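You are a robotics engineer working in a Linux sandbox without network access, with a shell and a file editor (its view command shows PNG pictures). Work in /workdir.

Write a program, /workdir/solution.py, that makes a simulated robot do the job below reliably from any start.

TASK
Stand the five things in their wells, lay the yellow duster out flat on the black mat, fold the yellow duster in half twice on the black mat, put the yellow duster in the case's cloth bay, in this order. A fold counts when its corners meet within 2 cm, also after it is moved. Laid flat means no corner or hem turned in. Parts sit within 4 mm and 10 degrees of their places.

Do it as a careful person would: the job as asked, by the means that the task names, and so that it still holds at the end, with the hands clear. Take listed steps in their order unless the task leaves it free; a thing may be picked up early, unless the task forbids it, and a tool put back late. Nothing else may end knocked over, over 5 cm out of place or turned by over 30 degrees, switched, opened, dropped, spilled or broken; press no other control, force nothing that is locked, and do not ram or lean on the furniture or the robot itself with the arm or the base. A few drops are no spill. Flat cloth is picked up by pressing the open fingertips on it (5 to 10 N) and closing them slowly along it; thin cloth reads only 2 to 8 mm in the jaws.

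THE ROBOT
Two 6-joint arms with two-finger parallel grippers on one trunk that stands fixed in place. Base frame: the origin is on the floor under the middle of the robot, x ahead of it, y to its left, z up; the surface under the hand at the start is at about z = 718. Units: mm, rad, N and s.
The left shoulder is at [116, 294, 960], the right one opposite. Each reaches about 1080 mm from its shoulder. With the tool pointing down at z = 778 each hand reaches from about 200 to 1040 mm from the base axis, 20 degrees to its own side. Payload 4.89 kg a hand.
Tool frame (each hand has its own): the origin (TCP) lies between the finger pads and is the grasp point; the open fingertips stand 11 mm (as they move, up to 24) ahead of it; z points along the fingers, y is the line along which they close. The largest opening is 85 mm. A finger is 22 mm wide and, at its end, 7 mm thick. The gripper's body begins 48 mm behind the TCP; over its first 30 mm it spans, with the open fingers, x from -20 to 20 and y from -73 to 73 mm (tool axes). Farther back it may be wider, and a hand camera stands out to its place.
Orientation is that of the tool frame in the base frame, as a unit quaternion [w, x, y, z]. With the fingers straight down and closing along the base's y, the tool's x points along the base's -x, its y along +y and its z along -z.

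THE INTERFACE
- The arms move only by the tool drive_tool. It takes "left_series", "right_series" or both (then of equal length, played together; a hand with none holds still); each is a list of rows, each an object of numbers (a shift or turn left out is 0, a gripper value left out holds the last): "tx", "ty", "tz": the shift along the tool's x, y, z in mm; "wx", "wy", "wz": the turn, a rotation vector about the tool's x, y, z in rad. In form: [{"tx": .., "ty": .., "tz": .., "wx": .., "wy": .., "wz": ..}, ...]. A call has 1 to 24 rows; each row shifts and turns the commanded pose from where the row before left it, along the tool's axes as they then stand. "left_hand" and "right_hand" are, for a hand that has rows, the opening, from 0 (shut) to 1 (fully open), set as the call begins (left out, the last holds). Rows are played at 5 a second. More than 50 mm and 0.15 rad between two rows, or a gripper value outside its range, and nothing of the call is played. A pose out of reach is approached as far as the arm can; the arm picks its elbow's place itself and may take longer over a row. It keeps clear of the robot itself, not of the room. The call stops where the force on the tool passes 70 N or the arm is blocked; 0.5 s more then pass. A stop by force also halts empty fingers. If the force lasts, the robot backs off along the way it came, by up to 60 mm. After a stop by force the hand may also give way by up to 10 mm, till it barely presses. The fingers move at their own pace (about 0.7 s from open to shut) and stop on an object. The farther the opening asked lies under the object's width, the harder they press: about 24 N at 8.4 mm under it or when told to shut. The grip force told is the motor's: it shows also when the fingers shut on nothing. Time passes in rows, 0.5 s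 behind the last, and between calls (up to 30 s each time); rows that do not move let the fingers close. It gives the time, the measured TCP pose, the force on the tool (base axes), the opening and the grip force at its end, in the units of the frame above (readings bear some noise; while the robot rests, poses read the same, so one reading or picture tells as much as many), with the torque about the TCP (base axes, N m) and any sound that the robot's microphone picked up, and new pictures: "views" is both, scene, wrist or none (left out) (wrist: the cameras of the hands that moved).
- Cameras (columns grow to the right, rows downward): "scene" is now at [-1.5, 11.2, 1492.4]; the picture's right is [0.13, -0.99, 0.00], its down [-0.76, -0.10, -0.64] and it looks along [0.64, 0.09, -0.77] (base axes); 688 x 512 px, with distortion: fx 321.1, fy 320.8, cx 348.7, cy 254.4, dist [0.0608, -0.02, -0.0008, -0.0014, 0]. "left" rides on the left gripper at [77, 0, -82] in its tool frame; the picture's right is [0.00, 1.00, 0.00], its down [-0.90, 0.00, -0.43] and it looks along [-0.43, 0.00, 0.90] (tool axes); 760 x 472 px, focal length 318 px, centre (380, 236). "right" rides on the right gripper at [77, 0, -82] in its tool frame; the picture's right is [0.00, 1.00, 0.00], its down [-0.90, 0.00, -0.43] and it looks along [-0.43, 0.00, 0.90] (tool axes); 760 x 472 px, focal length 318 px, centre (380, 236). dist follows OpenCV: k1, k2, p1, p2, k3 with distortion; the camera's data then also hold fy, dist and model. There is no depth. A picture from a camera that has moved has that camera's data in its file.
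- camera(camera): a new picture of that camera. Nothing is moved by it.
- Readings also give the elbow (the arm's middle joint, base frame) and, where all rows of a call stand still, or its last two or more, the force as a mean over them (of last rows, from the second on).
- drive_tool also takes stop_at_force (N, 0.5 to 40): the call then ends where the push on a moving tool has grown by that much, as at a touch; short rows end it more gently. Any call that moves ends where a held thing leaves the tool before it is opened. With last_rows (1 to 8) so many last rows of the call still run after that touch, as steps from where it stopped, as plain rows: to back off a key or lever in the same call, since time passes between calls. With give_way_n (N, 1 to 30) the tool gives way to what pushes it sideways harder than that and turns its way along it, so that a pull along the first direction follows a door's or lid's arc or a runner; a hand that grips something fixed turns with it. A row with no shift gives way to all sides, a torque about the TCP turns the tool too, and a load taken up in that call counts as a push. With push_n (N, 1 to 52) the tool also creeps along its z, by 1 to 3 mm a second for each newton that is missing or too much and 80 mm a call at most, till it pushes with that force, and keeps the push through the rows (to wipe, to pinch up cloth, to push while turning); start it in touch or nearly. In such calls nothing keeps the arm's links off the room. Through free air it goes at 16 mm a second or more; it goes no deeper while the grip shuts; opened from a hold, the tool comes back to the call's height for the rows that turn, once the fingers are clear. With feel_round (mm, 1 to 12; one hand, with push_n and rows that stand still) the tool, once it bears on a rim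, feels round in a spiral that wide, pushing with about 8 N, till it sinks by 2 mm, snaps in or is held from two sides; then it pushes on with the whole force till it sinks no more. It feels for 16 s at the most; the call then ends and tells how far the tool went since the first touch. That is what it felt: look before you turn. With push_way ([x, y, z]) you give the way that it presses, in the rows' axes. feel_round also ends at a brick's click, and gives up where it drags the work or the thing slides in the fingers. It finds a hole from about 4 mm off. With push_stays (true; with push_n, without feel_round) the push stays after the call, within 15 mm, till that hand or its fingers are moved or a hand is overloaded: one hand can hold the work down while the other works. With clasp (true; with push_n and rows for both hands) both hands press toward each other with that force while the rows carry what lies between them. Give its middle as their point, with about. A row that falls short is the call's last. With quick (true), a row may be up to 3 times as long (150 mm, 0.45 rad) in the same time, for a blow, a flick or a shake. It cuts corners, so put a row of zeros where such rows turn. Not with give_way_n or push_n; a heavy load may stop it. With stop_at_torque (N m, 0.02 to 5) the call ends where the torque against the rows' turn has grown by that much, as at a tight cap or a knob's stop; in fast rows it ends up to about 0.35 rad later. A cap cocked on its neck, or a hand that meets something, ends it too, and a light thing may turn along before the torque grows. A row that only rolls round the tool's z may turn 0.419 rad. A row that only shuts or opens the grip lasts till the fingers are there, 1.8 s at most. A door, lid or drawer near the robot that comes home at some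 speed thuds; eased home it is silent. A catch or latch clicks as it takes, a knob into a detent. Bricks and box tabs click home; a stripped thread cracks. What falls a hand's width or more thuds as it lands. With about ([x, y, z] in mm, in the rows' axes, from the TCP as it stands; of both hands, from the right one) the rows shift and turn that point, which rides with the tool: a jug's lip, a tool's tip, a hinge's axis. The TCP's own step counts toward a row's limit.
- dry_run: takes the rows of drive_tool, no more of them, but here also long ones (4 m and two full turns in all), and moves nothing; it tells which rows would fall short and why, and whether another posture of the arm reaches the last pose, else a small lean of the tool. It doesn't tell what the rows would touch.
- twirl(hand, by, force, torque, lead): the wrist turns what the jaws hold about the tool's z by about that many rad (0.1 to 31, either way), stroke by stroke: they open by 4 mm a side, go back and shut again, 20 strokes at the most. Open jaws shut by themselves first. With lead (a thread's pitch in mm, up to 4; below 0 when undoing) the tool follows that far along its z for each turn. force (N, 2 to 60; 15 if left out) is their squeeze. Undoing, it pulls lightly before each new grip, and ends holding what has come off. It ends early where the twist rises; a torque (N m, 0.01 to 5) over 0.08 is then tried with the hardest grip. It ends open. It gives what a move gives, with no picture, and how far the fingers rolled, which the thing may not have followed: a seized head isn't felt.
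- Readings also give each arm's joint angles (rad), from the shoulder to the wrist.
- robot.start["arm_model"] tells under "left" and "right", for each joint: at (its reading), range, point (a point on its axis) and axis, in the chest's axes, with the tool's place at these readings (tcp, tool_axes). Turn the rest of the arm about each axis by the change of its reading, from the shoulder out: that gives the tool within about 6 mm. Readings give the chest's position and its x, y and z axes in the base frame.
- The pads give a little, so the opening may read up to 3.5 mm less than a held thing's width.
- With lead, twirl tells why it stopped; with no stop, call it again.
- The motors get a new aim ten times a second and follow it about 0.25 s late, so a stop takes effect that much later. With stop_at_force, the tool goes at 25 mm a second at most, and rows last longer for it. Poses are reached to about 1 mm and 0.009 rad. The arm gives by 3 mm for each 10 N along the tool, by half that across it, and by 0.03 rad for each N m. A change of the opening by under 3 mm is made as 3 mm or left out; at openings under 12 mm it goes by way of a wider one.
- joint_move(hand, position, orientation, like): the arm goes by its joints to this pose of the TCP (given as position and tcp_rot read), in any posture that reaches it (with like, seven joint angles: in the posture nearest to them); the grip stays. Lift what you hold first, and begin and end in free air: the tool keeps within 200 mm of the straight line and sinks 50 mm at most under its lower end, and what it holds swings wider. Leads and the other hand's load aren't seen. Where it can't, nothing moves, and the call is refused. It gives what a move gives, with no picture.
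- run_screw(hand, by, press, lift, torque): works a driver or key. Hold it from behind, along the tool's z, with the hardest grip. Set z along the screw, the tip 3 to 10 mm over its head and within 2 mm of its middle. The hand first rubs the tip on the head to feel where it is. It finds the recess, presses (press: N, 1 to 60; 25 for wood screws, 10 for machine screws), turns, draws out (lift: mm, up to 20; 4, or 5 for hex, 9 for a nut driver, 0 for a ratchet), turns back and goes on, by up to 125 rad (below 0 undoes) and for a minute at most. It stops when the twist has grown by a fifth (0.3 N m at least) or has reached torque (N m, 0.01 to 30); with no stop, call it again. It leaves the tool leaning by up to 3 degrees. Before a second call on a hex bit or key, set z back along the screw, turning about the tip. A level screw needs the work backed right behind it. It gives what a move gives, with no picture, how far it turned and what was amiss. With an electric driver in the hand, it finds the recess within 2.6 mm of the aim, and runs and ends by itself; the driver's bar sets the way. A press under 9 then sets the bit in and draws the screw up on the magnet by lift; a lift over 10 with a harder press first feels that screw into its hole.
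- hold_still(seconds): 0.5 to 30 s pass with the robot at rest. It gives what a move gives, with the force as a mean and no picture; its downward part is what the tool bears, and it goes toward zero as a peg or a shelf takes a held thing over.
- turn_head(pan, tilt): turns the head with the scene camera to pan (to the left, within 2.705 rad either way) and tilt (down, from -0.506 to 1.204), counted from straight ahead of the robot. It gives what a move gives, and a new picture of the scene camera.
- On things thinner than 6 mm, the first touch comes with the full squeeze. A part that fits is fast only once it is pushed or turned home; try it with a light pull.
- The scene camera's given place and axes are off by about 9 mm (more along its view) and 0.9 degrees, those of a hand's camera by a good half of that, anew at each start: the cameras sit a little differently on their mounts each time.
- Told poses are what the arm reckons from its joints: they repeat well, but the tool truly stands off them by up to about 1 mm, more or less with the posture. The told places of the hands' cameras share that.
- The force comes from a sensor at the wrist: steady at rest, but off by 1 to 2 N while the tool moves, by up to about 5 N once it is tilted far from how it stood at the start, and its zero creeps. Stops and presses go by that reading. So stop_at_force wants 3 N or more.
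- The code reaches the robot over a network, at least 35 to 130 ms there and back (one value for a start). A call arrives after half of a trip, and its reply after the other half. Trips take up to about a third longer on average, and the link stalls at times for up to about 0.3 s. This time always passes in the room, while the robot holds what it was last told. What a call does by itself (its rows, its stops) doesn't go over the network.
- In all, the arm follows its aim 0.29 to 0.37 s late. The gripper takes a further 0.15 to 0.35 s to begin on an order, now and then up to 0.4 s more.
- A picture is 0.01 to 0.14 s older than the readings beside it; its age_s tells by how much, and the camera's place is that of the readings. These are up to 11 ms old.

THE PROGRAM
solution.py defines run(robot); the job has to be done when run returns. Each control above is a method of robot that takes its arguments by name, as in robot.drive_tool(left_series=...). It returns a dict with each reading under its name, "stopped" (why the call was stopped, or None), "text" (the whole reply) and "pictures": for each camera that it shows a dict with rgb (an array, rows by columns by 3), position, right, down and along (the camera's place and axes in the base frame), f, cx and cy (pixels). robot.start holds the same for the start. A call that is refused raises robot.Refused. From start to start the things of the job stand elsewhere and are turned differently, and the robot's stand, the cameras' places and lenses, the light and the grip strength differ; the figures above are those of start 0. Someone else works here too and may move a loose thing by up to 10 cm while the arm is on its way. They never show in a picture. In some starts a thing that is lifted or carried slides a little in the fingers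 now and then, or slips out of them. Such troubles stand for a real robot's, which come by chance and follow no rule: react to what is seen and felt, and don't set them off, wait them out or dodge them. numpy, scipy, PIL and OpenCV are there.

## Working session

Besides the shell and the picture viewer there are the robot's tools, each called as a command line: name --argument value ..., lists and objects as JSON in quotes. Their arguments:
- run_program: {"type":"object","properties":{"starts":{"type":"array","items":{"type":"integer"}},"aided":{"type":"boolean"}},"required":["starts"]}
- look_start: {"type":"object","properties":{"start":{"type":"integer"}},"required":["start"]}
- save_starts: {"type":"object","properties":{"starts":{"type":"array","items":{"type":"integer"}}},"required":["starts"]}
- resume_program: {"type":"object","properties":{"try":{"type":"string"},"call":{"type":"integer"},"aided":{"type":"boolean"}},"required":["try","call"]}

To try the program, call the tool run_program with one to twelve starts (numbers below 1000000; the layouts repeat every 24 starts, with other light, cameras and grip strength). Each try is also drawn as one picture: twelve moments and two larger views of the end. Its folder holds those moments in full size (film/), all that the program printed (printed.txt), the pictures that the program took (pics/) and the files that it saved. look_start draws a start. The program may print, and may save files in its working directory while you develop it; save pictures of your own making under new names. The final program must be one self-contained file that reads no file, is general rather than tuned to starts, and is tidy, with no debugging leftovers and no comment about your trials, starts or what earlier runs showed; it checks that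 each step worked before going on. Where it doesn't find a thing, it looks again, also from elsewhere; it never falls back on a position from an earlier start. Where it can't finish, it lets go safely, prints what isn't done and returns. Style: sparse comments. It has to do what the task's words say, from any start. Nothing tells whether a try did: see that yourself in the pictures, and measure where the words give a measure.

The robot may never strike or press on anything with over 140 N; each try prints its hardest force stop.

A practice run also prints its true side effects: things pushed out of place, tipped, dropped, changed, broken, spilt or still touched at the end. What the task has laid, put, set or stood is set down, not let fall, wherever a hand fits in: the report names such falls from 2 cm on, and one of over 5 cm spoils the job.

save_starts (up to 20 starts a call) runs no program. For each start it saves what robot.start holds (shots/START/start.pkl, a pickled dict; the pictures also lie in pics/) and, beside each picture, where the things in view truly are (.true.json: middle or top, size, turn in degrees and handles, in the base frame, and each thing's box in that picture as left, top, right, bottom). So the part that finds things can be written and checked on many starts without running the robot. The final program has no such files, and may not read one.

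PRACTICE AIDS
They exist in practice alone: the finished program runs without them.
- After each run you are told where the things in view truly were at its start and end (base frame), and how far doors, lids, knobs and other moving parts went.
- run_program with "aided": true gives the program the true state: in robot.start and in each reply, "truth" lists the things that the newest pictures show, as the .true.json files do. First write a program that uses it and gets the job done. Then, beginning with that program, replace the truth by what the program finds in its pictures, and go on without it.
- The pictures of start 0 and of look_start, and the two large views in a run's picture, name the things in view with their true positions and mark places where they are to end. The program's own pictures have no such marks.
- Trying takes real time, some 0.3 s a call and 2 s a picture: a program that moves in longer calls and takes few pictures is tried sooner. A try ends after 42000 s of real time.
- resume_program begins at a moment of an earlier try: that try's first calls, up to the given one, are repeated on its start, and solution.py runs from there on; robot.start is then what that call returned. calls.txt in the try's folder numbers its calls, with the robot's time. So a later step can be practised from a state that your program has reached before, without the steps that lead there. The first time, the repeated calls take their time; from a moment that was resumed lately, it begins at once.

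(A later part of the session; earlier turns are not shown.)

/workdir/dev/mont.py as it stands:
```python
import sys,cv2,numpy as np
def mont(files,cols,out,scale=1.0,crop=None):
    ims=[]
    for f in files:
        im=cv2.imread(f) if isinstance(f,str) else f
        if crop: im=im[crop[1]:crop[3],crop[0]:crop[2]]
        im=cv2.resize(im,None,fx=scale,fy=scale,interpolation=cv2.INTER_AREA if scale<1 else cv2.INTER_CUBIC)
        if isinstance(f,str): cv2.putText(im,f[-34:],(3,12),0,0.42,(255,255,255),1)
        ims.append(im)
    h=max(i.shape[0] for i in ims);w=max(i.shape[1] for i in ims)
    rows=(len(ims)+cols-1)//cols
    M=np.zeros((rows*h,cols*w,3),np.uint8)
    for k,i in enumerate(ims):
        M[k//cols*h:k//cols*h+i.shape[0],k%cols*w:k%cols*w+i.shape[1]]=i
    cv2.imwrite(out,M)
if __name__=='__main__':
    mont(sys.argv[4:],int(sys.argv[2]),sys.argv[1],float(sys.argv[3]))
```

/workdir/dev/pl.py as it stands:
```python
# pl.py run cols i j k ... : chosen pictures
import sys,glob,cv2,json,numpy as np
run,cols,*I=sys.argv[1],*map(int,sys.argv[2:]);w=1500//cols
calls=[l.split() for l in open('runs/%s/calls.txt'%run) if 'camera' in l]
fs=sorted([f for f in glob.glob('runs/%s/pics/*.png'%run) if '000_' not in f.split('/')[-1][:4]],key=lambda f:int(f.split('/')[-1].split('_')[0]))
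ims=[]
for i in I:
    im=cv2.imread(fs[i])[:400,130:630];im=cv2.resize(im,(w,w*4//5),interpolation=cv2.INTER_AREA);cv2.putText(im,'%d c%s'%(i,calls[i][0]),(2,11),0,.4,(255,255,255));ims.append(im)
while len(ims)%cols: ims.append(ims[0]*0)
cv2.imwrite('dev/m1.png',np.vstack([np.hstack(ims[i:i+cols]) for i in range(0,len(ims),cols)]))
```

```bash
cd /workdir && cat src/h_fold.py
```

```text
# ---------------------------------------------------------------- handling the duster

PINCH_LEVEL = 26.0
# To lay hanging cloth down, the hands go along rows of: way still to go, height, lean where the reach calls for it.
# Drawn in over the table's edge, its tips can't be tucked under; elsewhere they have to meet the mat at a slant.
OVER_EDGE = [(415, 370, 0.9), (395, 280, 0.75), (315, 160, 0.45), (195, 85, 0.15), (0, 48, 0)]
AT_A_SLANT = [(415, 370, 0.9), (390, 335, 0.8), (250, 280, 0.6), (110, 115, 0.3), (50, 70, 0.1), (-25, 48, 0)]
# Ways to draw the duster out and what each is worth: bearing, and 1 if the held hem leads or -1 if it is turned over.
DRAWS = {(90, 1): 1.0, (180, 1): 1.0, (-90, 1): 0.85, (90, -1): 0.7, (180, -1): 0.7, (-90, -1): 0.6}
# Way beyond a corner and height of the shut fingertips as they pat it down.
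PAT = [(-45, 60), (-45, 13), (-45, 13), (-18, 11), (-8, 3), (-8, 2), (-8, 2), (-8, 2), (-8, 60)]
# Several layers are clamped where an end or a corner hangs over one of the table's edges.
EDGES = [Frame([TABLE[1], MAT[1], 0], 0.0), Frame([MAT[0], TABLE[2], 0], -np.pi / 2)]
# Rows of x from that edge, height, lean and opening for the fingertip that goes under them: to clamp them, to turn
# the halved duster's end over onto its far end, and to hoist the folded one. TOW runs along the bay's diagonal.
CLAMP = [(40, 30, 0.45, 76), (37, -25, 0.6, 76), (7, -45, 0.85, 76), (7, 4, 0.85, 76), (7, 4, 0.85, 50),
         (7, 4, 0.85, 25), (7, 4, 0.85, 0)]
FAR_END = -221
TURN_OVER = [(12, 70, 0.5, 0), (12, 130, 0.25, 0), (-48, 128, 0, 0), (FAR_END + 110, 95, -0.3, 0),
             (FAR_END + 53, 55, -0.3, 0), (FAR_END + 31, 26, -0.3, 0)]
HOIST = [(12, 70, 0.6, 0), (-10, 160, 0.5, 0), (-70, 270, 0.4, 0)]
DIAGONAL = -np.pi / 4
TOW = [(-135, 255, 0.6, 0), (-120, 212, 0.6, 0), (-42, 165, 0.6, 0), (12, 118, 0.6, 0), (48, 68, 0.5, 0),
       (77, 27, 0.45, 28)]

# facing is the angle from the open side to the end or corner that is clamped, aside the clamp's way from its middle.
Course = collections.namedtuple("Course", "facing overhang aside rows in_case")


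class Folder(Packer):
    """track is where the duster was last clamped; gathered points to the hem that the last pinch has shortened, and
    open_side is the bearing of the side where the hems of the first fold meet."""
    track, gathered, open_side, steps_done = EDGES[0], np.zeros(3), 0.0, 0

    def send(self, goals, grip=None):
        """Takes the hands to their poses, or to rest if they have none, in the order that works."""
        goals = {hand: goals.get(hand) or self.rest(hand) for hand in HANDS}
        for hands in ([self.hand, self.idle], [self.idle, self.hand], [self.hand, self.idle]):
            with contextlib.suppress(Trouble):
                if not any(self.travel(hand, *goals[hand], grip=grip) for hand in hands):
                    return
            for hand in hands:
                with contextlib.suppress(Trouble):
                    self.park(hand)
        raise Trouble("there is no free way for the hands")

    def floor(self, point):
        """Height over the table of what lies under a point of the bench frame."""
        return -self.clearance(self.bench.to_room([at_height(point, 0)]))[0]

    def make_room(self):
        try:
            self.park(self.idle)
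        except Trouble:
            self.send({})

    def see_cloth(self, target):
        self.make_room()
        views = [view for yaw in (2.0, 0, -2.0)
                 for view in self.look_from(self.hand, target, 470 if on_mat(target) else 380, np.pi / 2 + yaw, 0.05)]
        return Spread(views, self.bench, self.white, 3 + np.clip(self.floor(target), 0, BAY_FLOOR))

    def find_cloth(self, first=MAT):
        for target in (first, self.bench.to_local(self.case.origin), MAT, MAT + [0, 200, 0], np.array([0, -170, 0])):
            with contextlib.suppress(Trouble):
                spread = self.see_cloth(target)
                return spread if length(spread.middle - target) < 160 else self.see_cloth(spread.middle)
        raise Trouble("the duster is not to be seen")

    def hand_paths(self, hand, side, splays, rows):
        """Poses and joints with which a hand can follow one end of a line, with its camera outward or inward."""
        chain = self.chain[hand]
        for roll in (side > 0, side < 0):
            path = []
            for x, y, height, angle, span, lean in rows:
                splay = np.interp(height, (45, 100), splays)
                p = self.bench.to_room([x, y, height] + heading(angle) * (span / 2 + 18 * splay) * side)
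                rot = turn(UP * (self.bench.yaw + angle)) @ turn([lean, 0, 0]) @ turn([0, splay * side, 0])
                rot = rot @ facing(np.pi * roll)
                q = chain.solve(p, rot, margin=0.05)
                if q is None or q[2] < 0.25 or p[0] < 175 or path and np.abs(q - path[-1][2]).max() > 1:
                    break
                path.append((p, rot, q))
            else:
                yield path

    def paths(self, stations):
        """Ways for the hands to carry a line through stations: its middle (x, y), height, bearing, span and lean.

        A line with no span takes one hand. Two hands lean apart as far as their wrists need.
        """
        rows, obstacles = [stations[0]], self.obstacles()
        for first, last in zip(stations, stations[1:]):
            count = int(length(np.subtract(last, first) * [1, 1, 1, 150, 1, 150]) / 30) + 1
            rows += list(np.linspace(first, last, count + 1)[1:])
        rows.append(rows[-1] + [0, 0, 60, 0, 0, 0])
        teams = [(HANDS, splays) for splays in ((0, 0), (0.1, 0.1), (0.1, 0.2), (0.1, 0.3), (0.1, 0.42), (0.2, 0.42))]
        for team, splays in teams if rows[0][4] else [([self.hand], (0, 0)), ([self.idle], (0, 0))]:
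            for sides in ((-1, 1), (1, -1)):
                for paths in itertools.product(*(self.hand_paths(*end, splays, rows) for end in zip(team, sides))):
                    moments = ([self.balls(hand, *state, hand_balls(50)) for hand, state in zip(team, states)]
                               for states in zip(*paths))
                    if all(obstacles.gap(np.vstack(arms)) > 0 and own_gap(*arms) > 0 for arms in moments):
                        yield {hand: [state[:2] for state in path[:-1]] for hand, path in zip(team, paths)}

    def edge_path(self, track, course):
        """The least splay, and the poses, with which the hand clamps the cloth on a track and follows the course."""
        def reach(frame, x, height, lean, opening):
            for more in (0, 0.15, 0.3, 0.45) if height > 160 else (0,):
                axes = frame.axes @ turn([0, lean + more, 0])
                rot = axes @ turn([splay, 0, 0]) @ facing(np.pi / 2 + roll)
                p = frame.to_room([x, course.aside, height]) - rot[:, 2] * tip_reach(opening) - axes[:, 0] * opening / 2
                q = chain.solve(p, rot)
                if q is not None and q[2] > 0.3:
                    arm = self.balls(self.hand, p, rot, q, hand_balls(opening))
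                    return (p, rot, q) if obstacles.gap(arm) > -1 and own_gap(arm, idle) > -3 else None
            return None

        chain, obstacles, rest = self.chain[self.hand], self.obstacles(), self.rest(self.idle)
        idle = self.balls(self.idle, *rest, self.chain[self.idle].solve(*rest), hand_balls(85))
        rows = [(self.bench.beyond(track), *row) for row in CLAMP + course.rows]
        rows += [(self.case.beyond(Frame([0, 0, 0], DIAGONAL)), *row) for row in course.in_case]
        for splay, roll in itertools.product((0, 0.2, -0.2, 0.4, -0.4, 0.6, -0.6), (0, np.pi)):
            path = list(itertools.takewhile(bool, itertools.starmap(reach, rows)))
            if len(path) == len(rows) and np.abs(np.diff([q for _, _, q in path], axis=0)).max() < 2.9:
                return abs(splay), [state[:2] for state in path]
        return np.inf, None

    def press(self, paths, opening):
        """Presses the open fingertips on the cloth where the paths begin."""
        poses = {hand: path[0] for hand, path in paths.items()}
        self.send({hand: (p + UP * 70, rot) for hand, (p, rot) in poses.items()}, opening)
        self.follow({hand: [(p + UP * rise, rot) for rise in (12, 5, 0, 0, 0, 0)] for hand, (p, rot) in poses.items()},
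                    step=20)
        self.jaws(dict.fromkeys(poses, opening), rows=3, push_n=6)

    def let_go(self, hands, opening=44):
        self.jaws(dict.fromkeys(hands, opening), rows=4)
        self.follow({hand: [compose(self.pose(hand), (UP * -60, np.eye(3)))] for hand in hands}, step=25)

    def carry(self, paths, step):
        """Takes what the hands hold to the end of the paths, cutting tight corners, or else back to where it was."""
        places = np.array([[p for p, _ in path] for path in paths.values()])
        ahead = list(range(1, places.shape[1]))
        for _ in range(2):
            for cut in (0, 40, 80, 0):
                if not self.follow({hand: [path[i] for i in ahead] for hand, path in paths.items()}, step=step):
                    return
                gaps = length(places - [[self.pose(hand)[0]] for hand in paths]).max(axis=0)
                here, *ahead = ahead[gaps[ahead].argmin():]
                ahead = [i for i in ahead if gaps[i] > cut or i == ahead[-1]]
            ahead = list(range(here - 1, 0, -1))

    def shift(self, paths, opening, thickest, step):
        """Pinches the cloth and carries it along the paths. Returns the hands whose pinch was empty or too thick."""
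        self.press(paths, opening)
        self.jaws(dict.fromkeys(paths, 0), rows=5, push_n=6)
        poor = [hand for hand in paths if not 0.6 < self.width(hand) < thickest]
        if not poor:
            self.carry(paths, step)
        self.let_go(list(paths))
        return poor

    def axis(self, spread, course):
        """The line through the folded duster's middle, from its far end to the one that is to be clamped."""
        corners = spread.square()[0]
        middles = (corners + np.roll(corners, 1, axis=0)) / 2
        return max(((ends[i - 2], ends[i]) for ends in (middles, corners) for i in range(4)),
                   key=lambda line: unit(line[1] - line[0]) @ heading(self.open_side + course.facing))

    def slide_out(self, spread, size, track, course):
        """Presses on the folded duster and slides it till it hangs over the table's edge.

        track is a frame on that edge, in the bench frame. Returns the one on which the duster then truly lies.
        """
        for _ in range(4):
            far, near = self.axis(spread, course)
            angle = bearing(near - far)
            middle, goal = far + heading(angle) * size / 2, track.to_room([course.overhang - size / 2, 0, 0])
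            askew = wrap(angle - track.yaw)
            if np.all(np.abs((goal - middle) @ track.axes + UP * askew) < [4, 10, 0.06]):
                return Frame(far - heading(angle) * track.to_local(far)[0], angle)
            pivot = MAT if abs(askew) > 0.4 else middle
            legs = [(middle, askew), (pivot, askew), (pivot, 0), (goal + unit(goal - pivot) * 1.5, 0)]
            paths = next((paths for yaw in (track.yaw + np.pi / 2, track.yaw) for paths in self.paths(
                [(*p[:2], PINCH_LEVEL - 2, yaw + turned, 0, 0) for p, turned in legs])), None)
            if not paths:
                break
            self.press(paths, 60)
            self.follow({hand: [(at_height(p, self.pose(hand)[0][2]), rot) for p, rot in path]
                         for hand, path in paths.items()}, step=16, swing=0.11, push_n=6)
            self.open_side += sum(rotvec(self.pose(hand)[1] @ path[0][1].T)[2] for hand, path in paths.items())
            self.let_go(list(paths), 60)
            spread = self.find_cloth(goal)
        raise Trouble("the duster won't slide to the table's edge")

    def choose_track(self, spread, course, failed):
        """The handiest place on the table's edges from which the hand can follow the course."""
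        efforts = {}
        for edge, y in itertools.product(EDGES, np.arange(-105, 106, 21)):
            track = edge.beyond(Frame([0, y, 0], 0.0))
            splay = sum(self.edge_path(track.beyond(Frame([0, 15 * k, 0], 0.05 * k)), course)[0] for k in (-1, 0, 1))
            swing = abs(wrap(edge.yaw - self.open_side - course.facing)) * spread.share ** 2
            efforts[track] = (abs(track.to_local(spread.middle)[1]) + 130 * splay ** 2 + 500 * swing
                              + sum(200 for other in failed if length(other.origin - track.origin) < 50))
        return min(efforts.items(), key=lambda item: item[1])

    def clamp(self, spread, *courses):
        """Clamps all layers for the handiest of the courses. Returns the hand's path along it."""
        def stopped(i):
            return self.follow({self.hand: [path[i]] * 2}, step=12, grip={self.hand: CLAMP[i][3]})

        size, failed = length(np.subtract(*self.axis(spread, courses[0]))), []
        for _ in range(4):
            track, effort, course = min(((*self.choose_track(spread, course, failed), course) for course in courses),
                                        key=lambda choice: choice[1])
            if effort == np.inf:
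                break
            with contextlib.suppress(Trouble):
                self.track = self.slide_out(spread, size, track, course)
                if path := self.edge_path(self.track, course)[1]:
                    self.send({self.hand: path[0]}, CLAMP[0][3])
                    done = next((i for i in range(1, len(CLAMP)) if stopped(i)), len(CLAMP)) - 1
                    if CLAMP[done][3] == 0 and 0.6 < self.width(self.hand) < 8:
                        return path[done:]
                    for i in range(done, -1, -1):
                        stopped(i)
            failed.append(track)
            courses = [course._replace(overhang=course.overhang - 4) for course in courses]
            spread = self.find_cloth()
        raise Trouble("the duster could not be taken at the table's edge")

    def far_end_shift(self):
        """How far the end that lies on the mat has been drawn beyond its planned place."""
        planned = self.bench.beyond(self.track).beyond(Frame([FAR_END, 0, 0], 0.0))
        xs = np.arange(-50, 90)
        self.jaws({self.hand: 0})
        depth = cloth_depth(self.look(self.hand), planned.grid(xs, np.arange(-100, 100), 3), self.white, 0.15)[40:-40]
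        hem = xs[np.nonzero((depth[:, :-1] < 0) & (depth[:, 1:] > 0))[1]] + 0.5
        return planned.axes[:, 0] * (np.median(hem) if len(hem) > 40 else 0)

    def sweeps(self, spread, first, last, degrees, flip):
        """Paths that lift the duster by two holds on a hem, or by one, and draw it out over the mat."""
        a, b = (spread.ring[hold.index] + np.cross(UP, hold.along) * 8 for hold in (first, last))
        span, toward = length(b - a), np.radians(degrees)
        angle = bearing(b - a if span else first.along)
        end = angle + wrap(toward + flip * np.pi / 2 - angle)
        aside = (SIDE / 2 - MARGIN - span / 2) * (int(last.before_corner) - int(first.after_corner)) / 2 * (span > 0)
        drop = np.hypot(SIDE - 15, SIDE - MARGIN - span)
        level = PINCH_LEVEL + max(min(self.floor(a), self.floor(b)), 0)
        course = OVER_EDGE if degrees > 0 else AT_A_SLANT
        for leaning, short in ((0, 0), (flip, 0), (flip, -25), (0, 25), (0, 60)):
            beyond = (drop - 300) * 0.65 * (degrees > 0) - short
            places = [MAT + heading(end) * aside + heading(toward) * (130 + beyond - way) for way, _, _ in course]
            stations = [(*(a + b)[:2] / 2, height, angle, span, 0) for height in (level, level + 70)]
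            stations += [(*(spread.middle + MAT)[:2] / 2, drop + 40, angle, span, 0.3 * leaning),
                         (*places[0][:2], drop + 60, end, span, course[0][2] * leaning)]
            stations += [(*p[:2], z, end, span, lean * leaning) for p, (_, z, lean) in zip(places, course)][1:]
            yield from self.paths(stations)

    def shake_out(self, spread, shunned, draws):
        """Lifts and draws out the duster in the most promising way.

        Places where a pinch was poor are added to shunned; a draw that leaves it only nearly flat loses in worth.
        """
        def promise(choice):
            gaps = [length(spread.ring[hold.index] - place) for hold in choice[1:] for place in shunned]
            return choice[0] * (0.1 if min(gaps, default=99) < 25 else 1)

        tried, best = [], (0, None, None)
        for choice in sorted(spread.choices(), key=promise, reverse=True):
            _, first, last = choice
            if promise(choice) > best[0] and all(abs(first.index - i) + abs(last.index - k) > 20 for i, k in tried):
                tried.append((first.index, last.index))
                for draw, worth in sorted(draws.items(), key=lambda item: -item[1]):
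                    swing = wrap(np.radians(draw[0] + 90 * draw[1]) - bearing(first.along))
                    worth *= promise(choice) * (1 - abs(swing) / 15)
                    paths = worth > best[0] and next(self.sweeps(spread, first, last, *draw), None)
                    best = (worth, draw, paths) if paths else best
        _, draw, paths = best
        if not paths:
            raise Trouble("the duster is out of reach")
        thickest = 2.65 if len(shunned) < 2 and spread.share < 0.7 else 30
        before, places = list(shunned), {hand: self.bench.to_local(paths[hand][0][0]) * [1, 1, 0] for hand in paths}
        shunned += places.values()
        poor = self.shift(paths, 50, thickest, 45)
        shunned[:] = poor and before + [places[hand] for hand in poor]
        self.gathered = heading(np.radians(draw[0]))
        if spread.share > 0.85:
            draws[draw] *= 0.75
            draws.update({key: worth / max(draws.values()) for key, worth in draws.items()})

    def pat(self, corner, outward):
        """Pushes a corner that stands up outward and down."""
        paths = next(self.paths([(*(corner + outward * way + UP * (tip_reach(0) + height)),
                                  bearing(outward) + np.pi / 2, 0, 0) for way, height in PAT]), None)
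        if paths:
            with contextlib.suppress(Trouble):
                self.send({hand: path[0] for hand, path in paths.items()}, 0)
                self.carry(paths, 8)

    def fold(self, spread):
        """Lifts the flat duster by its middle line and lays it down doubled."""
        corners = spread.square()[0]
        middles = (corners + np.roll(corners, 1, axis=0)) / 2 + 2 * self.gathered
        lines = sorted([middles[::2], middles[1::2]], key=lambda line: abs(line[1] - line[0])[1])
        for over_edge, toward, way, aside, (a, b) in itertools.product(
                (True, False), (np.pi / 2, np.pi), (90, 55, 20), (0, 35, -35), lines):
            track = Frame(MAT + turn(UP * toward) @ [way, aside, 0], toward)
            edge = -inside(track.grid(-np.arange(900), [0]), TABLE).sum()
            course = [(edge - 50, 205), (edge - 45, 120), (edge + 40, 95)] if over_edge else [
                (edge + 30, 205), (edge + 35, 170), (edge + 150, 130)]
            course += [(-60, 62), (0, 42)]
            angle, span = bearing(b - a), length(b - a) - 40
            for swing in sorted((wrap(toward + side * np.pi / 2 - angle) for side in (-1, 1)), key=abs):
                stations = [(*(a + b)[:2] / 2, height, angle, span, 0) for height in (PINCH_LEVEL, course[0][1])]
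                stations += [(*track.to_room([x, 0, height]), angle + swing, span, 0) for x, height in course]
                for paths in self.paths(stations):
                    self.open_side = toward + np.pi
                    return self.shift(paths, 44, 6, 22)
        raise Trouble("the duster is out of reach")

    def fold_again(self, spread):
        """Takes the halved duster by one end, near its loose corners, and turns that over onto the other."""
        path = self.clamp(spread, *(Course(side * np.pi / 2, 30, -13 * side, TURN_OVER, []) for side in (-1, 1)))
        self.carry({self.hand: path[:4]}, 20)
        # A deeper hold draws the far end along and also lengthens the held end, so its shift counts twice.
        # The hold also puckers the end, which draws its corners in.
        shift = 2 * self.far_end_shift() + 3 * heading(self.bench.yaw + self.open_side)
        self.carry({self.hand: [(p + shift, rot) for p, rot in path[3:]]}, 20)
        self.let_go([self.hand])

    def stow(self, spread):
        """Lifts the folded duster by its four corners, so that they stay together, and draws it into the bay."""
        course = Course(wrap(self.open_side - self.track.yaw) / 2, 45, 0, HOIST, TOW)
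        self.carry({self.hand: self.clamp(spread, course)}, 18)
        self.let_go([self.hand], TOW[-1][3])

    def settle(self, spread):
        """Pats down the duster's corners in the bay. Tells whether it then lies there folded, with them together."""
        corners, stray = spread.square()
        within = inside(self.case.to_local(self.bench.to_room(spread.ring)), BAY).all()
        if not (within and spread.smooth() and stray < 18 and 0.215 < spread.share < 0.285):
            return False
        corner = Frame(at_height(corners[np.argmax(corners @ heading(DIAGONAL))], BAY_FLOOR + 3), DIAGONAL)
        self.pat(corner.to_room([-2, 0, 3]), heading(DIAGONAL))
        self.make_room()
        views = [view for yaw in (-0.8, 0, 0.8)
                 for view in self.look_from(self.hand, corner.to_room([-20, 0, 0]), 170, DIAGONAL + np.pi + yaw, 0.42)]
        return corner_gap(views, self.bench.beyond(corner), self.white) < 20

    def fold_and_stow(self):
        """Goes on from what each look shows, and begins anew from the flat duster where a step has gone wrong."""
        self.steps_done = 1
        made, troubles, shunned, draws, target = -1, 0, [], dict(DRAWS), MAT
        for looks_left in range(80, 0, -1):
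            spread = self.find_cloth(target)
            if curls := spread.curls():
                for corner in curls:
                    self.pat(corner, unit(corner - spread.middle))
                spread = self.find_cloth()
            folds, target = spread.folds(), MAT
            if made == 2 and self.settle(spread):
                return
            if made == 2 and looks_left < 20 or troubles > 7:
                break
            made = folds if folds is not None and folds <= made + 1 and on_mat(spread.ring).all() else -1
            self.steps_done = 2 + made
            try:
                if made < 0:
                    self.shake_out(spread, shunned, draws)
                elif made < 2:
                    draws = dict(DRAWS)
                    (self.fold_again if made else self.fold)(spread)
                else:
                    self.stow(spread)
                    target = self.bench.to_local(self.case.to_room([30, 0, 0]))
            except Trouble as trouble:
                print(f"Looking again: {trouble}.")
                troubles += 1
        raise Trouble("the duster won't lie as it should")
```

```bash
cd /workdir && cat dev/ih.sh dev/t74.py dev/lib.py dev/t71.py dev/b.sh; ls runs | tail -30
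```

```text
cd /workdir; python dev/t74.py 0.15 "$@" > /tmp/o1 & python dev/t74.py 1 "$@" > /tmp/o2; wait; cat /tmp/o1 /tmp/o2
exec(open('/workdir/dev/lib.py').read())
class R: pass
r=R();r.start=start(0);w=Folder(r);ims=[];amp=float(sys.argv[1])
for name in sys.argv[2:]:
  H=pickle.load(open('/workdir/dev/held_%s.pkl'%name,'rb'));rng=np.random.default_rng(0);out=[];t0=time.time()
  for run,n,a,white,b,t in H[::1 if name=='tuner' else 2]:
    v=View(*a);w.hand='left';w.white=white;w.bench=Frame(*b);w.look=lambda h:v;w.width=lambda h:90
    if t['tilt']>30: continue
    h=Thing(name,t['centre'],turn(UP*np.radians(t['yaw']))).moved(*inverse(v.tool))
    h=h.moved(rng.uniform(-4,4,3)*amp,turn([0,rng.uniform(-.25,.25)*amp,0]))
    f=w.in_hand(h,24)[0].moved(*v.tool);e=f.middle-t['centre'];out.append([length(e[:2]),e[2],np.degrees(np.arccos(f.axes[2,2]))-t['tilt'],e@unit(f.middle-v.place)])
    if length(e)>3.5 or abs(out[-1][2])>4.5: ims.append(draw(v,f,220,1));cv2.putText(ims[-1],'%.1f %.1f %.1f t%d'%(*out[-1][:3],t['tilt']),(2,12),0,.45,(255,255,255))
  out=np.array(out);print(amp,name,len(out),'bias',np.median(out,0)[1:],'p50,90,100 (xy,z,tilt)',*np.percentile(abs(out[:,:3]),[50,90,100],axis=0).round(1),'%.1fs'%((time.time()-t0)/len(out)))
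if ims:
    ims=ims[:21];ims+=[ims[0]*0]*(-len(ims)%7);cv2.imwrite('dev/m%d.png'%(1+(amp>.5)),np.vstack([np.hstack(ims[i:i+7]) for i in range(0,len(ims),7)]))
import glob,pickle,json,sys,time,os
sys.path.insert(0,'/workdir/dev')
from mont import mont
SRC=''.join(open(f).read() for f in sorted(glob.glob('/workdir/src/[a-w]_*.py')))
open('/tmp/_src.py','w').write(SRC)
exec(compile(SRC,'/tmp/_src.py','exec'))
np.set_printoptions(suppress=True,precision=2,linewidth=170)
STARTS=sorted(int(os.path.basename(d)) for d in glob.glob('/workdir/shots/*'))
def start(n): return pickle.load(open(f'/workdir/shots/{n}/start.pkl','rb'))
def truth(n):
    T={}
    for f in glob.glob(f'/workdir/shots/{n}/pics/*.true.json'):
        for t in json.load(open(f))['things']: T[t['name']]=t
    return T
def true_frame(T):
    m=T["case's cloth bay"];return Frame(np.array(m['top'])-UP*17,np.radians(m['yaw']))

def tool_of(r,h):
    w,x,y,z=r[h+'_tcp_rot'];return np.array(r[h+'_position']),Rotation.from_quat([x,y,z,w]).as_matrix()
def logs(pat,cal=False):
    for d in sorted(glob.glob('/workdir/runs/'+pat),key=lambda d:int(d.split('start')[1])):
        if not os.path.exists(d+'/log.pkl'): continue
        L=pickle.load(open(d+'/log.pkl','rb'));T={}
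        for r in L:
            for t in r.get('truth',[]): T[t['name']]=t
        V=[View(p,np.zeros(6),tool_of(r,c),r[c+'_width']) for r in L[1:] for c,p in r['pictures'].items()]
        if not cal: yield d,V,T;continue
        m,m2,o,y=pickle.load(open(d+'/cal.pkl','rb'))
        for i,v in enumerate(V): v.remount(m2 if i<2 else m)
        yield d,V,T,Frame(o,y)
def survey(V,n):
    class R: pass
    r=R();r.start=start(n);w=Worker(r);w.find_bench();F=w.bench
    L=V[2:];Rr=V[:2]
    s,F=match_sketch(L[0],F,(-70,0),(215,140),FOAM_TOP,70,np.radians(np.arange(-5,5.1)),3);S=[(L[0],F,(-70,0,FOAM_TOP))];sc=[s]
    for v in L[1:4]:
        s,f=match_sketch(v,F,(-170,0),(110,135),FOAM_TOP,40,np.radians(np.arange(-3,3.1)),2);sc.append(s);S.append((v,f,(-170,0,FOAM_TOP)))
    def mm(v):
        s,f=match_sketch(v,F,MAT[:2],(235,235),0,40,np.radians(np.arange(-3,3.1)),3);sc.append(s);return (v,f,MAT)
    S.append(mm(L[4]))
    m,F=calibrate(S,F)
    m2,_=calibrate([mm(v) for v in Rr],F,True)
    return m,m2,F,np.array(sc)
NAMES={'cleaner':'gloss cleaner bottle','oil':'string oil bottle','tuner':'pocket tuner','tin':'fret paste tin','slide':'brass slide'}
def draw(v,th,size=110,k=2):
    c=v.project(th.middle);im=cv2.resize(cv2.getRectSubPix(v.rgb[...,::-1].copy(),(size,size),tuple(map(float,np.clip(c,0,2000)))),None,fx=k,fy=k,interpolation=cv2.INTER_CUBIC)
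    for u in v.project(th.outline(v.place,3)[0]):
        q=np.int32(((u-c+size/2)*k-.5).round())
        if 0<=q.min() and q.max()<len(im): im[q[1],q[0]]=255,255,0
    return im

def logs2(pat):
    for d in sorted(glob.glob('/workdir/runs/'+pat),key=lambda d:(d.split('_start')[0],int(d.split('start')[1]))):
        if not os.path.exists(d+'/log2.pkl'): continue
        D=pickle.load(open(d+'/log2.pkl','rb'));F=Frame(*D['bench'])
        for k in sorted({r.get('k',0) for r in D['log']}-{0}):
            rs=[r for r in D['log'] if r.get('k')==k];T={t['name']:t for r in rs for t in r.get('truth',[])}
            yield d.split('/')[-1].replace('start','')+':%g'%k,lambda rs=rs:[View(p,D['mount'][c],tool_of(r,c),r[c+'_width']) for r in rs for c,p in r['pictures'].items() if c!='scene'][-3:],F,D['white'],T.get('yellow duster')
def offline(run,k):
    D=pickle.load(open('/workdir/runs/%s/log2.pkl'%run,'rb'))
    class R: pass
    r=R();r.start=D['start'];w=Folder(r);w.bench=w.case=Frame(*D['bench']);w.mount=D['mount'];w.white=D['white'];w.hand=D['hand'];w.idle=HANDS[w.hand=='left']
    rs=[r for r in D['log'] if r.get('k')==k];w.reading=rs[-1]
    return w,[View(p,D['mount'][c],tool_of(r,c),r[c+'_width']) for r in rs for c,p in r['pictures'].items() if c!='scene'][-3:]

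def replay(run):
    """Worker and picture getter for an unaided run."""
    fs=sorted([f for f in glob.glob('/workdir/runs/%s/pics/*.png'%run) if not f.split('/')[-1].startswith('000_')],key=lambda f:int(f.split('/')[-1].split('_')[0]))
    class R: pass
    r=R();r.start=start(int(run.split('start')[1]));w=Folder(r)
    C=np.column_stack([[0,1,0],unit([-.9,0,-.43]),unit([-.43,0,.9])])
    p=r.start['pictures']['left'];C=tool_of(r.start,'left')[1].T@np.column_stack([p['right'],p['down'],p['along']])
    def pic(i):
        p=json.load(open(fs[i][:-3]+'json'));p['rgb']=cv2.imread(fs[i])[...,::-1].copy()
        rot=Rotation.from_matrix(np.column_stack([p['right'],p['down'],p['along']])@C.T).as_matrix()
        return View(p,w.mount[fs[i].split('_')[-1][:-4]],(p['position']-rot@LENS,rot),85)
    it=iter(range(99));w.park=lambda h:0;w.look_from=lambda *a:[pic(next(it))];V=w.survey();w.find_case(V)
    w.n=len(fs);return w,pic
exec(open('/workdir/dev/lib.py').read())
w,pic=replay('104_start5027');w.things={k:w.seat(k) for k in SIZES};V=[pic(35),pic(36)];w.find_case(V);w.things={k:w.seat(k) for k in SIZES};ims=[]
for k in SIZES:
    seat=w.seat(k);E=w.evidence(V,k,seat);t=snap(E,seat,(3,2,1),(0.8, 0.8, 0.1, 0.003, 0.003, 0.003));print(k,fitness(E,t),w.case.to_local(t.middle)-w.case.to_local(seat.middle))
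    if k=='tuner':
        ims+=[draw(v,t,110,2) for v in V];s,f=find_thing(w.evidence(V,k),k,w.bench,w.clearance);print('free',s,w.case.to_local(f.middle)-w.case.to_local(seat.middle),f.axes[:,2]@w.case.axes);ims+=[draw(v,f,110,2) for v in V]
del w.things['tuner'];s,t=w.find([pic(i) for i in (23,24,25)],'tuner');v=pic(29);p,rot=v.tool;p=p-unit(UP-rot[:,2])*65;held=t.moved(*inverse((p,rot)));print(held.middle,held.axes[:,2]);w.width=lambda h:24
for i in range(30,35):
    v=pic(i);v=View(dict(rgb=v.rgb,position=v.told_place,right=v.told_axes[:,0],down=v.told_axes[:,1],along=v.told_axes[:,2],f=v.focal[0],cx=380,cy=236),v.mount,v.tool,23);w.look=lambda h:v
    held,_=w.in_hand(held,24);g=w.well_in(v,held);now=held.moved(*v.tool);print(i,held.middle,np.degrees(np.arctan2(held.axes[0,2],-held.axes[2,2])).round(1),w.case.to_local(now.middle)-w.case.to_local(g.middle),now.axes[:,2]@w.case.axes,w.bench.to_local(g.middle));ims.append(draw(v,now,220,1))
ims.append(ims[0]*0);cv2.imwrite('dev/m1.png',cv2.resize(np.vstack([np.hstack(ims[4:9]),np.hstack(ims[:4]+ims[9:])]),None,fx=1.5,fy=1.5,interpolation=cv2.INTER_NEAREST))
#!/bin/bash
cd /workdir; cat src/[a-w]_*.py > solution.py; [ $# -gt 0 ] && cat src/x_trace.py >> solution.py; for x in "$@"; do cat src/x_$x.py >> solution.py; done; python -m py_compile solution.py
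096_start5017
096_start5018
096_start5019
096_start5020
096_start5021
096_start5022
096_start5023
098_start5016
099_start5011
100_start5004
101_start100
101_start2009
101_start2034
101_start5013
101_start5020
103_start2009
103_start2034
103_start5013
104_start5024
104_start5025
104_start5026
104_start5027
104_start5028
104_start5029
104_start5030
104_start5031
104_start5032
104_start5033
104_start5034
104_start5035
```

```bash
cd /workdir && cat dev/pc.py; cat runs/104_start5035/printed.txt; python dev/pc.py 104_start5035 12 20 140 3
```

```text
# pc.py run cols from step : contact sheet of the program's own pictures
import sys,glob,cv2,json,numpy as np
run,cols,a,b,step=sys.argv[1],*map(int,sys.argv[2:6]);w=1280//cols
calls=[l.split() for l in open('runs/%s/calls.txt'%run) if 'camera' in l]
fs=sorted([f for f in glob.glob('runs/%s/pics/*.png'%run) if '000_' not in f.split('/')[-1][:4]],key=lambda f:int(f.split('/')[-1].split('_')[0]))
assert len(fs)==len(calls),(len(fs),len(calls))
ims=[]
for i in range(a,min(b,len(fs)),step):
    im=cv2.imread(fs[i])[:400,130:630];im=cv2.resize(im,(w,w*4//5),interpolation=cv2.INTER_AREA);cv2.putText(im,'%d c%s'%(i,calls[i][0]),(2,11),0,.4,(255,255,255));ims.append(im)
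while len(ims)%cols: ims.append(ims[0]*0)
cv2.imwrite('dev/m1.png',np.vstack([np.hstack(ims[i:i+cols]) for i in range(0,len(ims),cols)]))
Stopped: the duster won't lie as it should. Not done: put the duster in its bay with its corners together.
```

```bash
cd /workdir && python dev/pc.py 104_start5035 11 20 400 3
```

```text
(no output)
```

View /workdir/dev/m1.png

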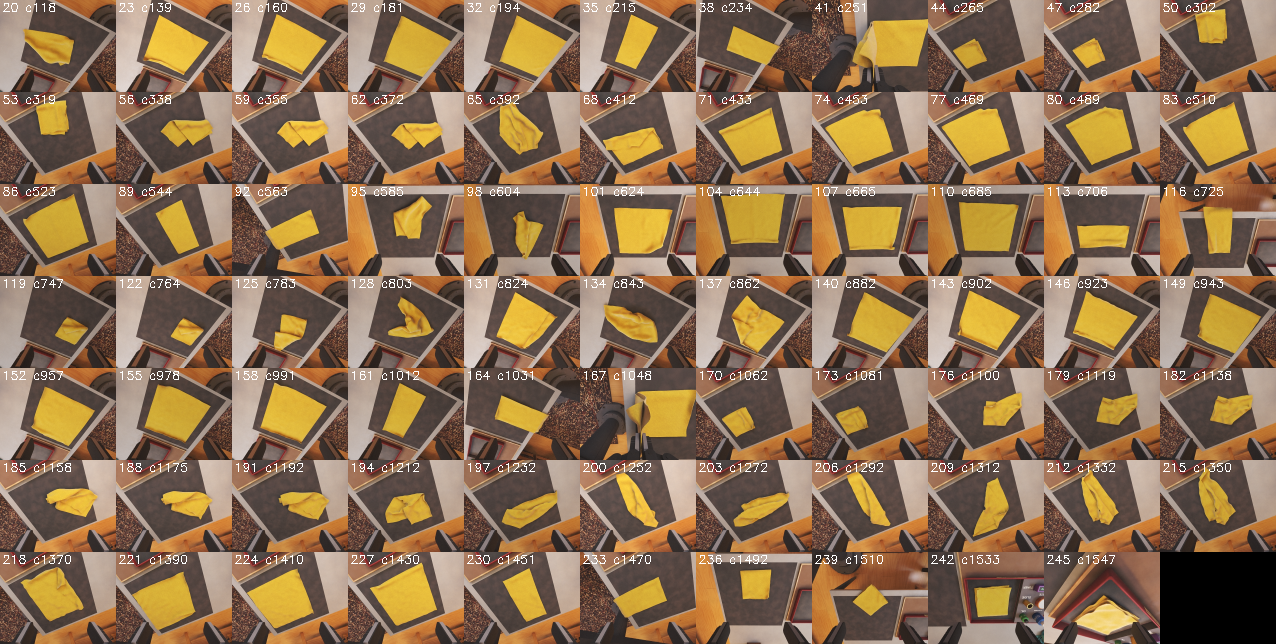

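```bash
cd /workdir && python dev/pl.py 104_start5035 5 36 39 41 43 44  88 91 93 95 96  113 116 118 120 121  162 165 167 169 170  229 232 234 236 237
```

```text
(no output)
```

View /workdir/dev/m1.png

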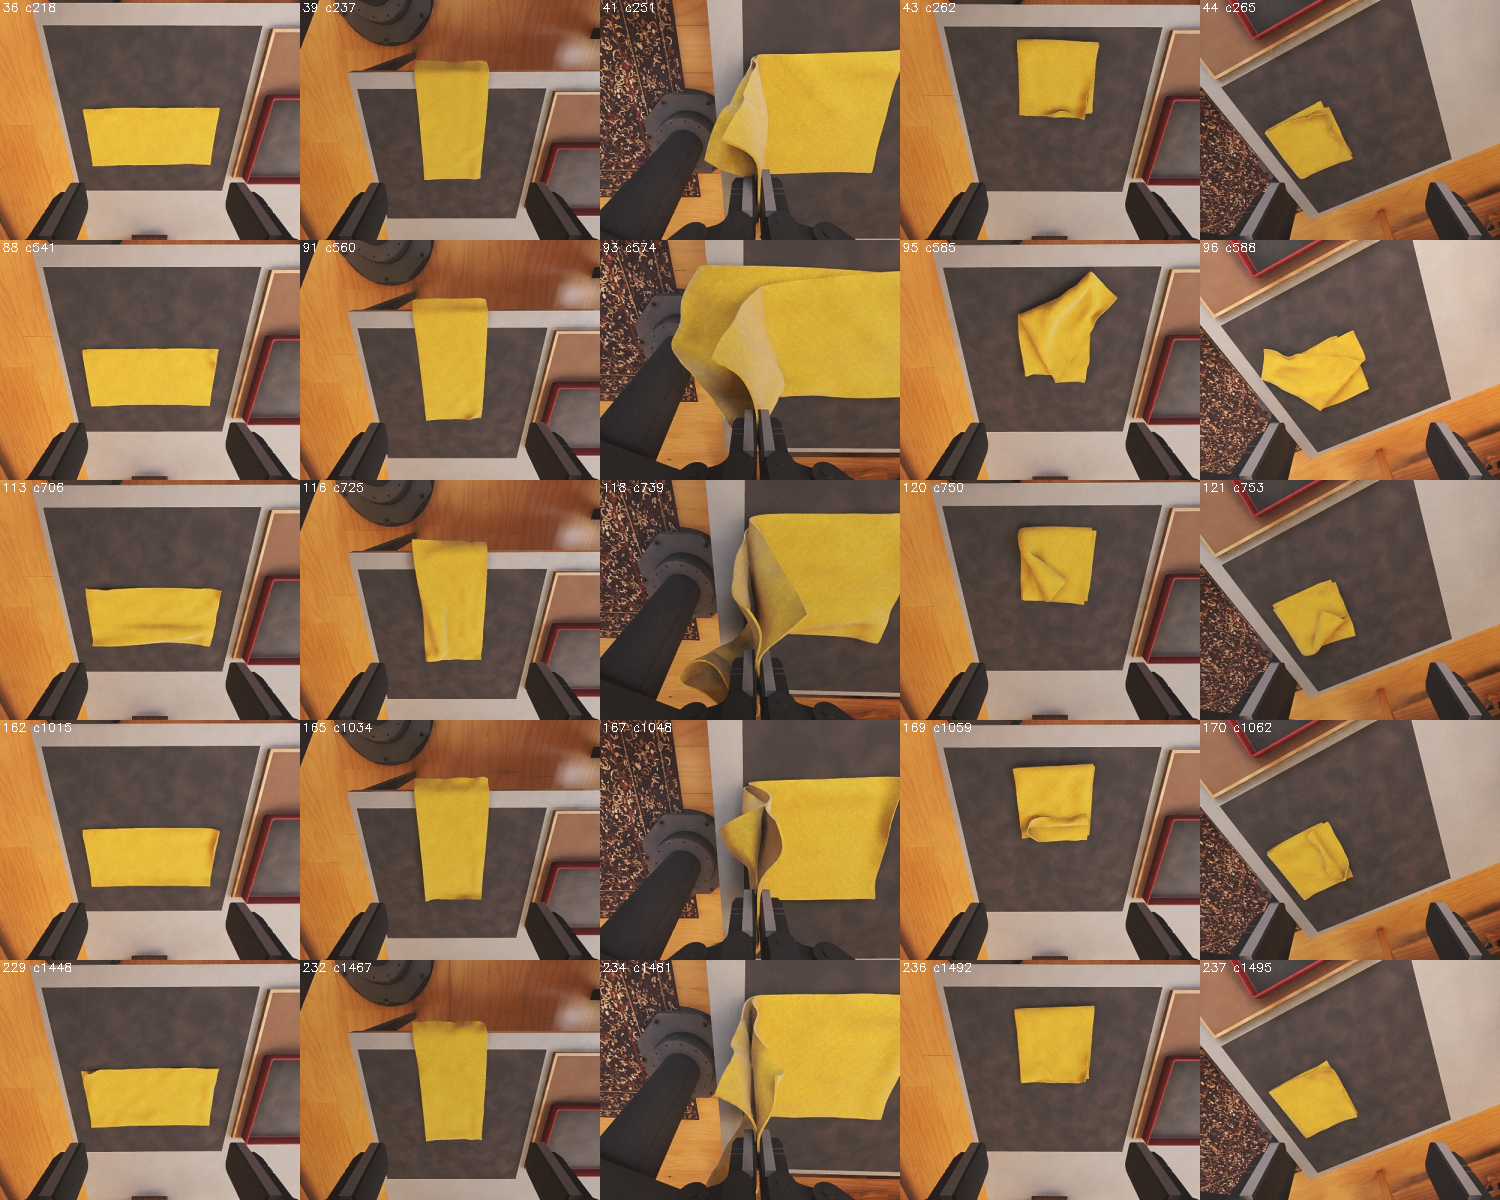

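```bash
cd /workdir && sed -n 236,262p runs/104_start5035/calls.txt | cut -c1-200; for d in runs/104_* runs/096_*; do echo $d $(ls $d/pics/*.png | wc -l) $(tail -1 $d/calls.txt | cut -c1-30); done
```

```text
236 599.7 s drive_tool
237 599.8 s camera
238 604.2 s drive_tool
239 605.1 s drive_tool
240 605.2 s camera
241 609.5 s drive_tool
242 611.1 s drive_tool
243 613.0 s drive_tool
244 614.5 s drive_tool
245 616.6 s drive_tool
246 617.9 s drive_tool
247 619.2 s drive_tool
248 620.6 s drive_tool
249 623.7 s drive_tool
250 624.6 s drive_tool
251 624.7 s camera
252 627.5 s drive_tool
253 629.6 s drive_tool
254 630.9 s drive_tool
255 631.9 s drive_tool
256 637.4 s drive_tool
257 639.5 s drive_tool
258 640.5 s drive_tool
259 640.6 s camera
260 645.1 s drive_tool
261 646.0 s drive_tool
262 646.1 s camera
runs/104_start5024 58 329 764.6 s drive_tool
runs/104_start5025 85 483 1052.7 s drive_tool
runs/104_start5026 54 285 667.1 s drive_tool
runs/104_start5027 80 426 1038.3 s drive_tool
runs/104_start5028 69 406 1013.2 s drive_tool
runs/104_start5029 63 380 854.5 s drive_tool
runs/104_start5030 73 421 957.6 s drive_tool
runs/104_start5031 59 335 836.2 s drive_tool
runs/104_start5032 50 275 628.8 s drive_tool
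runs/104_start5033 62 342 778.0 s drive_tool
runs/104_start5034 68 383 893.9 s drive_tool
runs/104_start5035 250 1555 4136.3 s drive_tool
runs/096_start5012 58 323 772.1 s drive_tool
runs/096_start5013 3
runs/096_start5014 63 335 740.3 s drive_tool
runs/096_start5015 86 452 1025.5 s drive_tool
runs/096_start5016 56 296 654.0 s drive_tool
runs/096_start5017 56 309 702.5 s drive_tool
runs/096_start5018 51 284 635.6 s drive_tool
runs/096_start5019 80 443 1011.9 s drive_tool
runs/096_start5020 125 856 2478.2 s drive_tool
runs/096_start5021 68 379 867.0 s drive_tool
runs/096_start5022 60 332 734.2 s drive_tool
runs/096_start5023 58 322 719.1 s drive_tool
```

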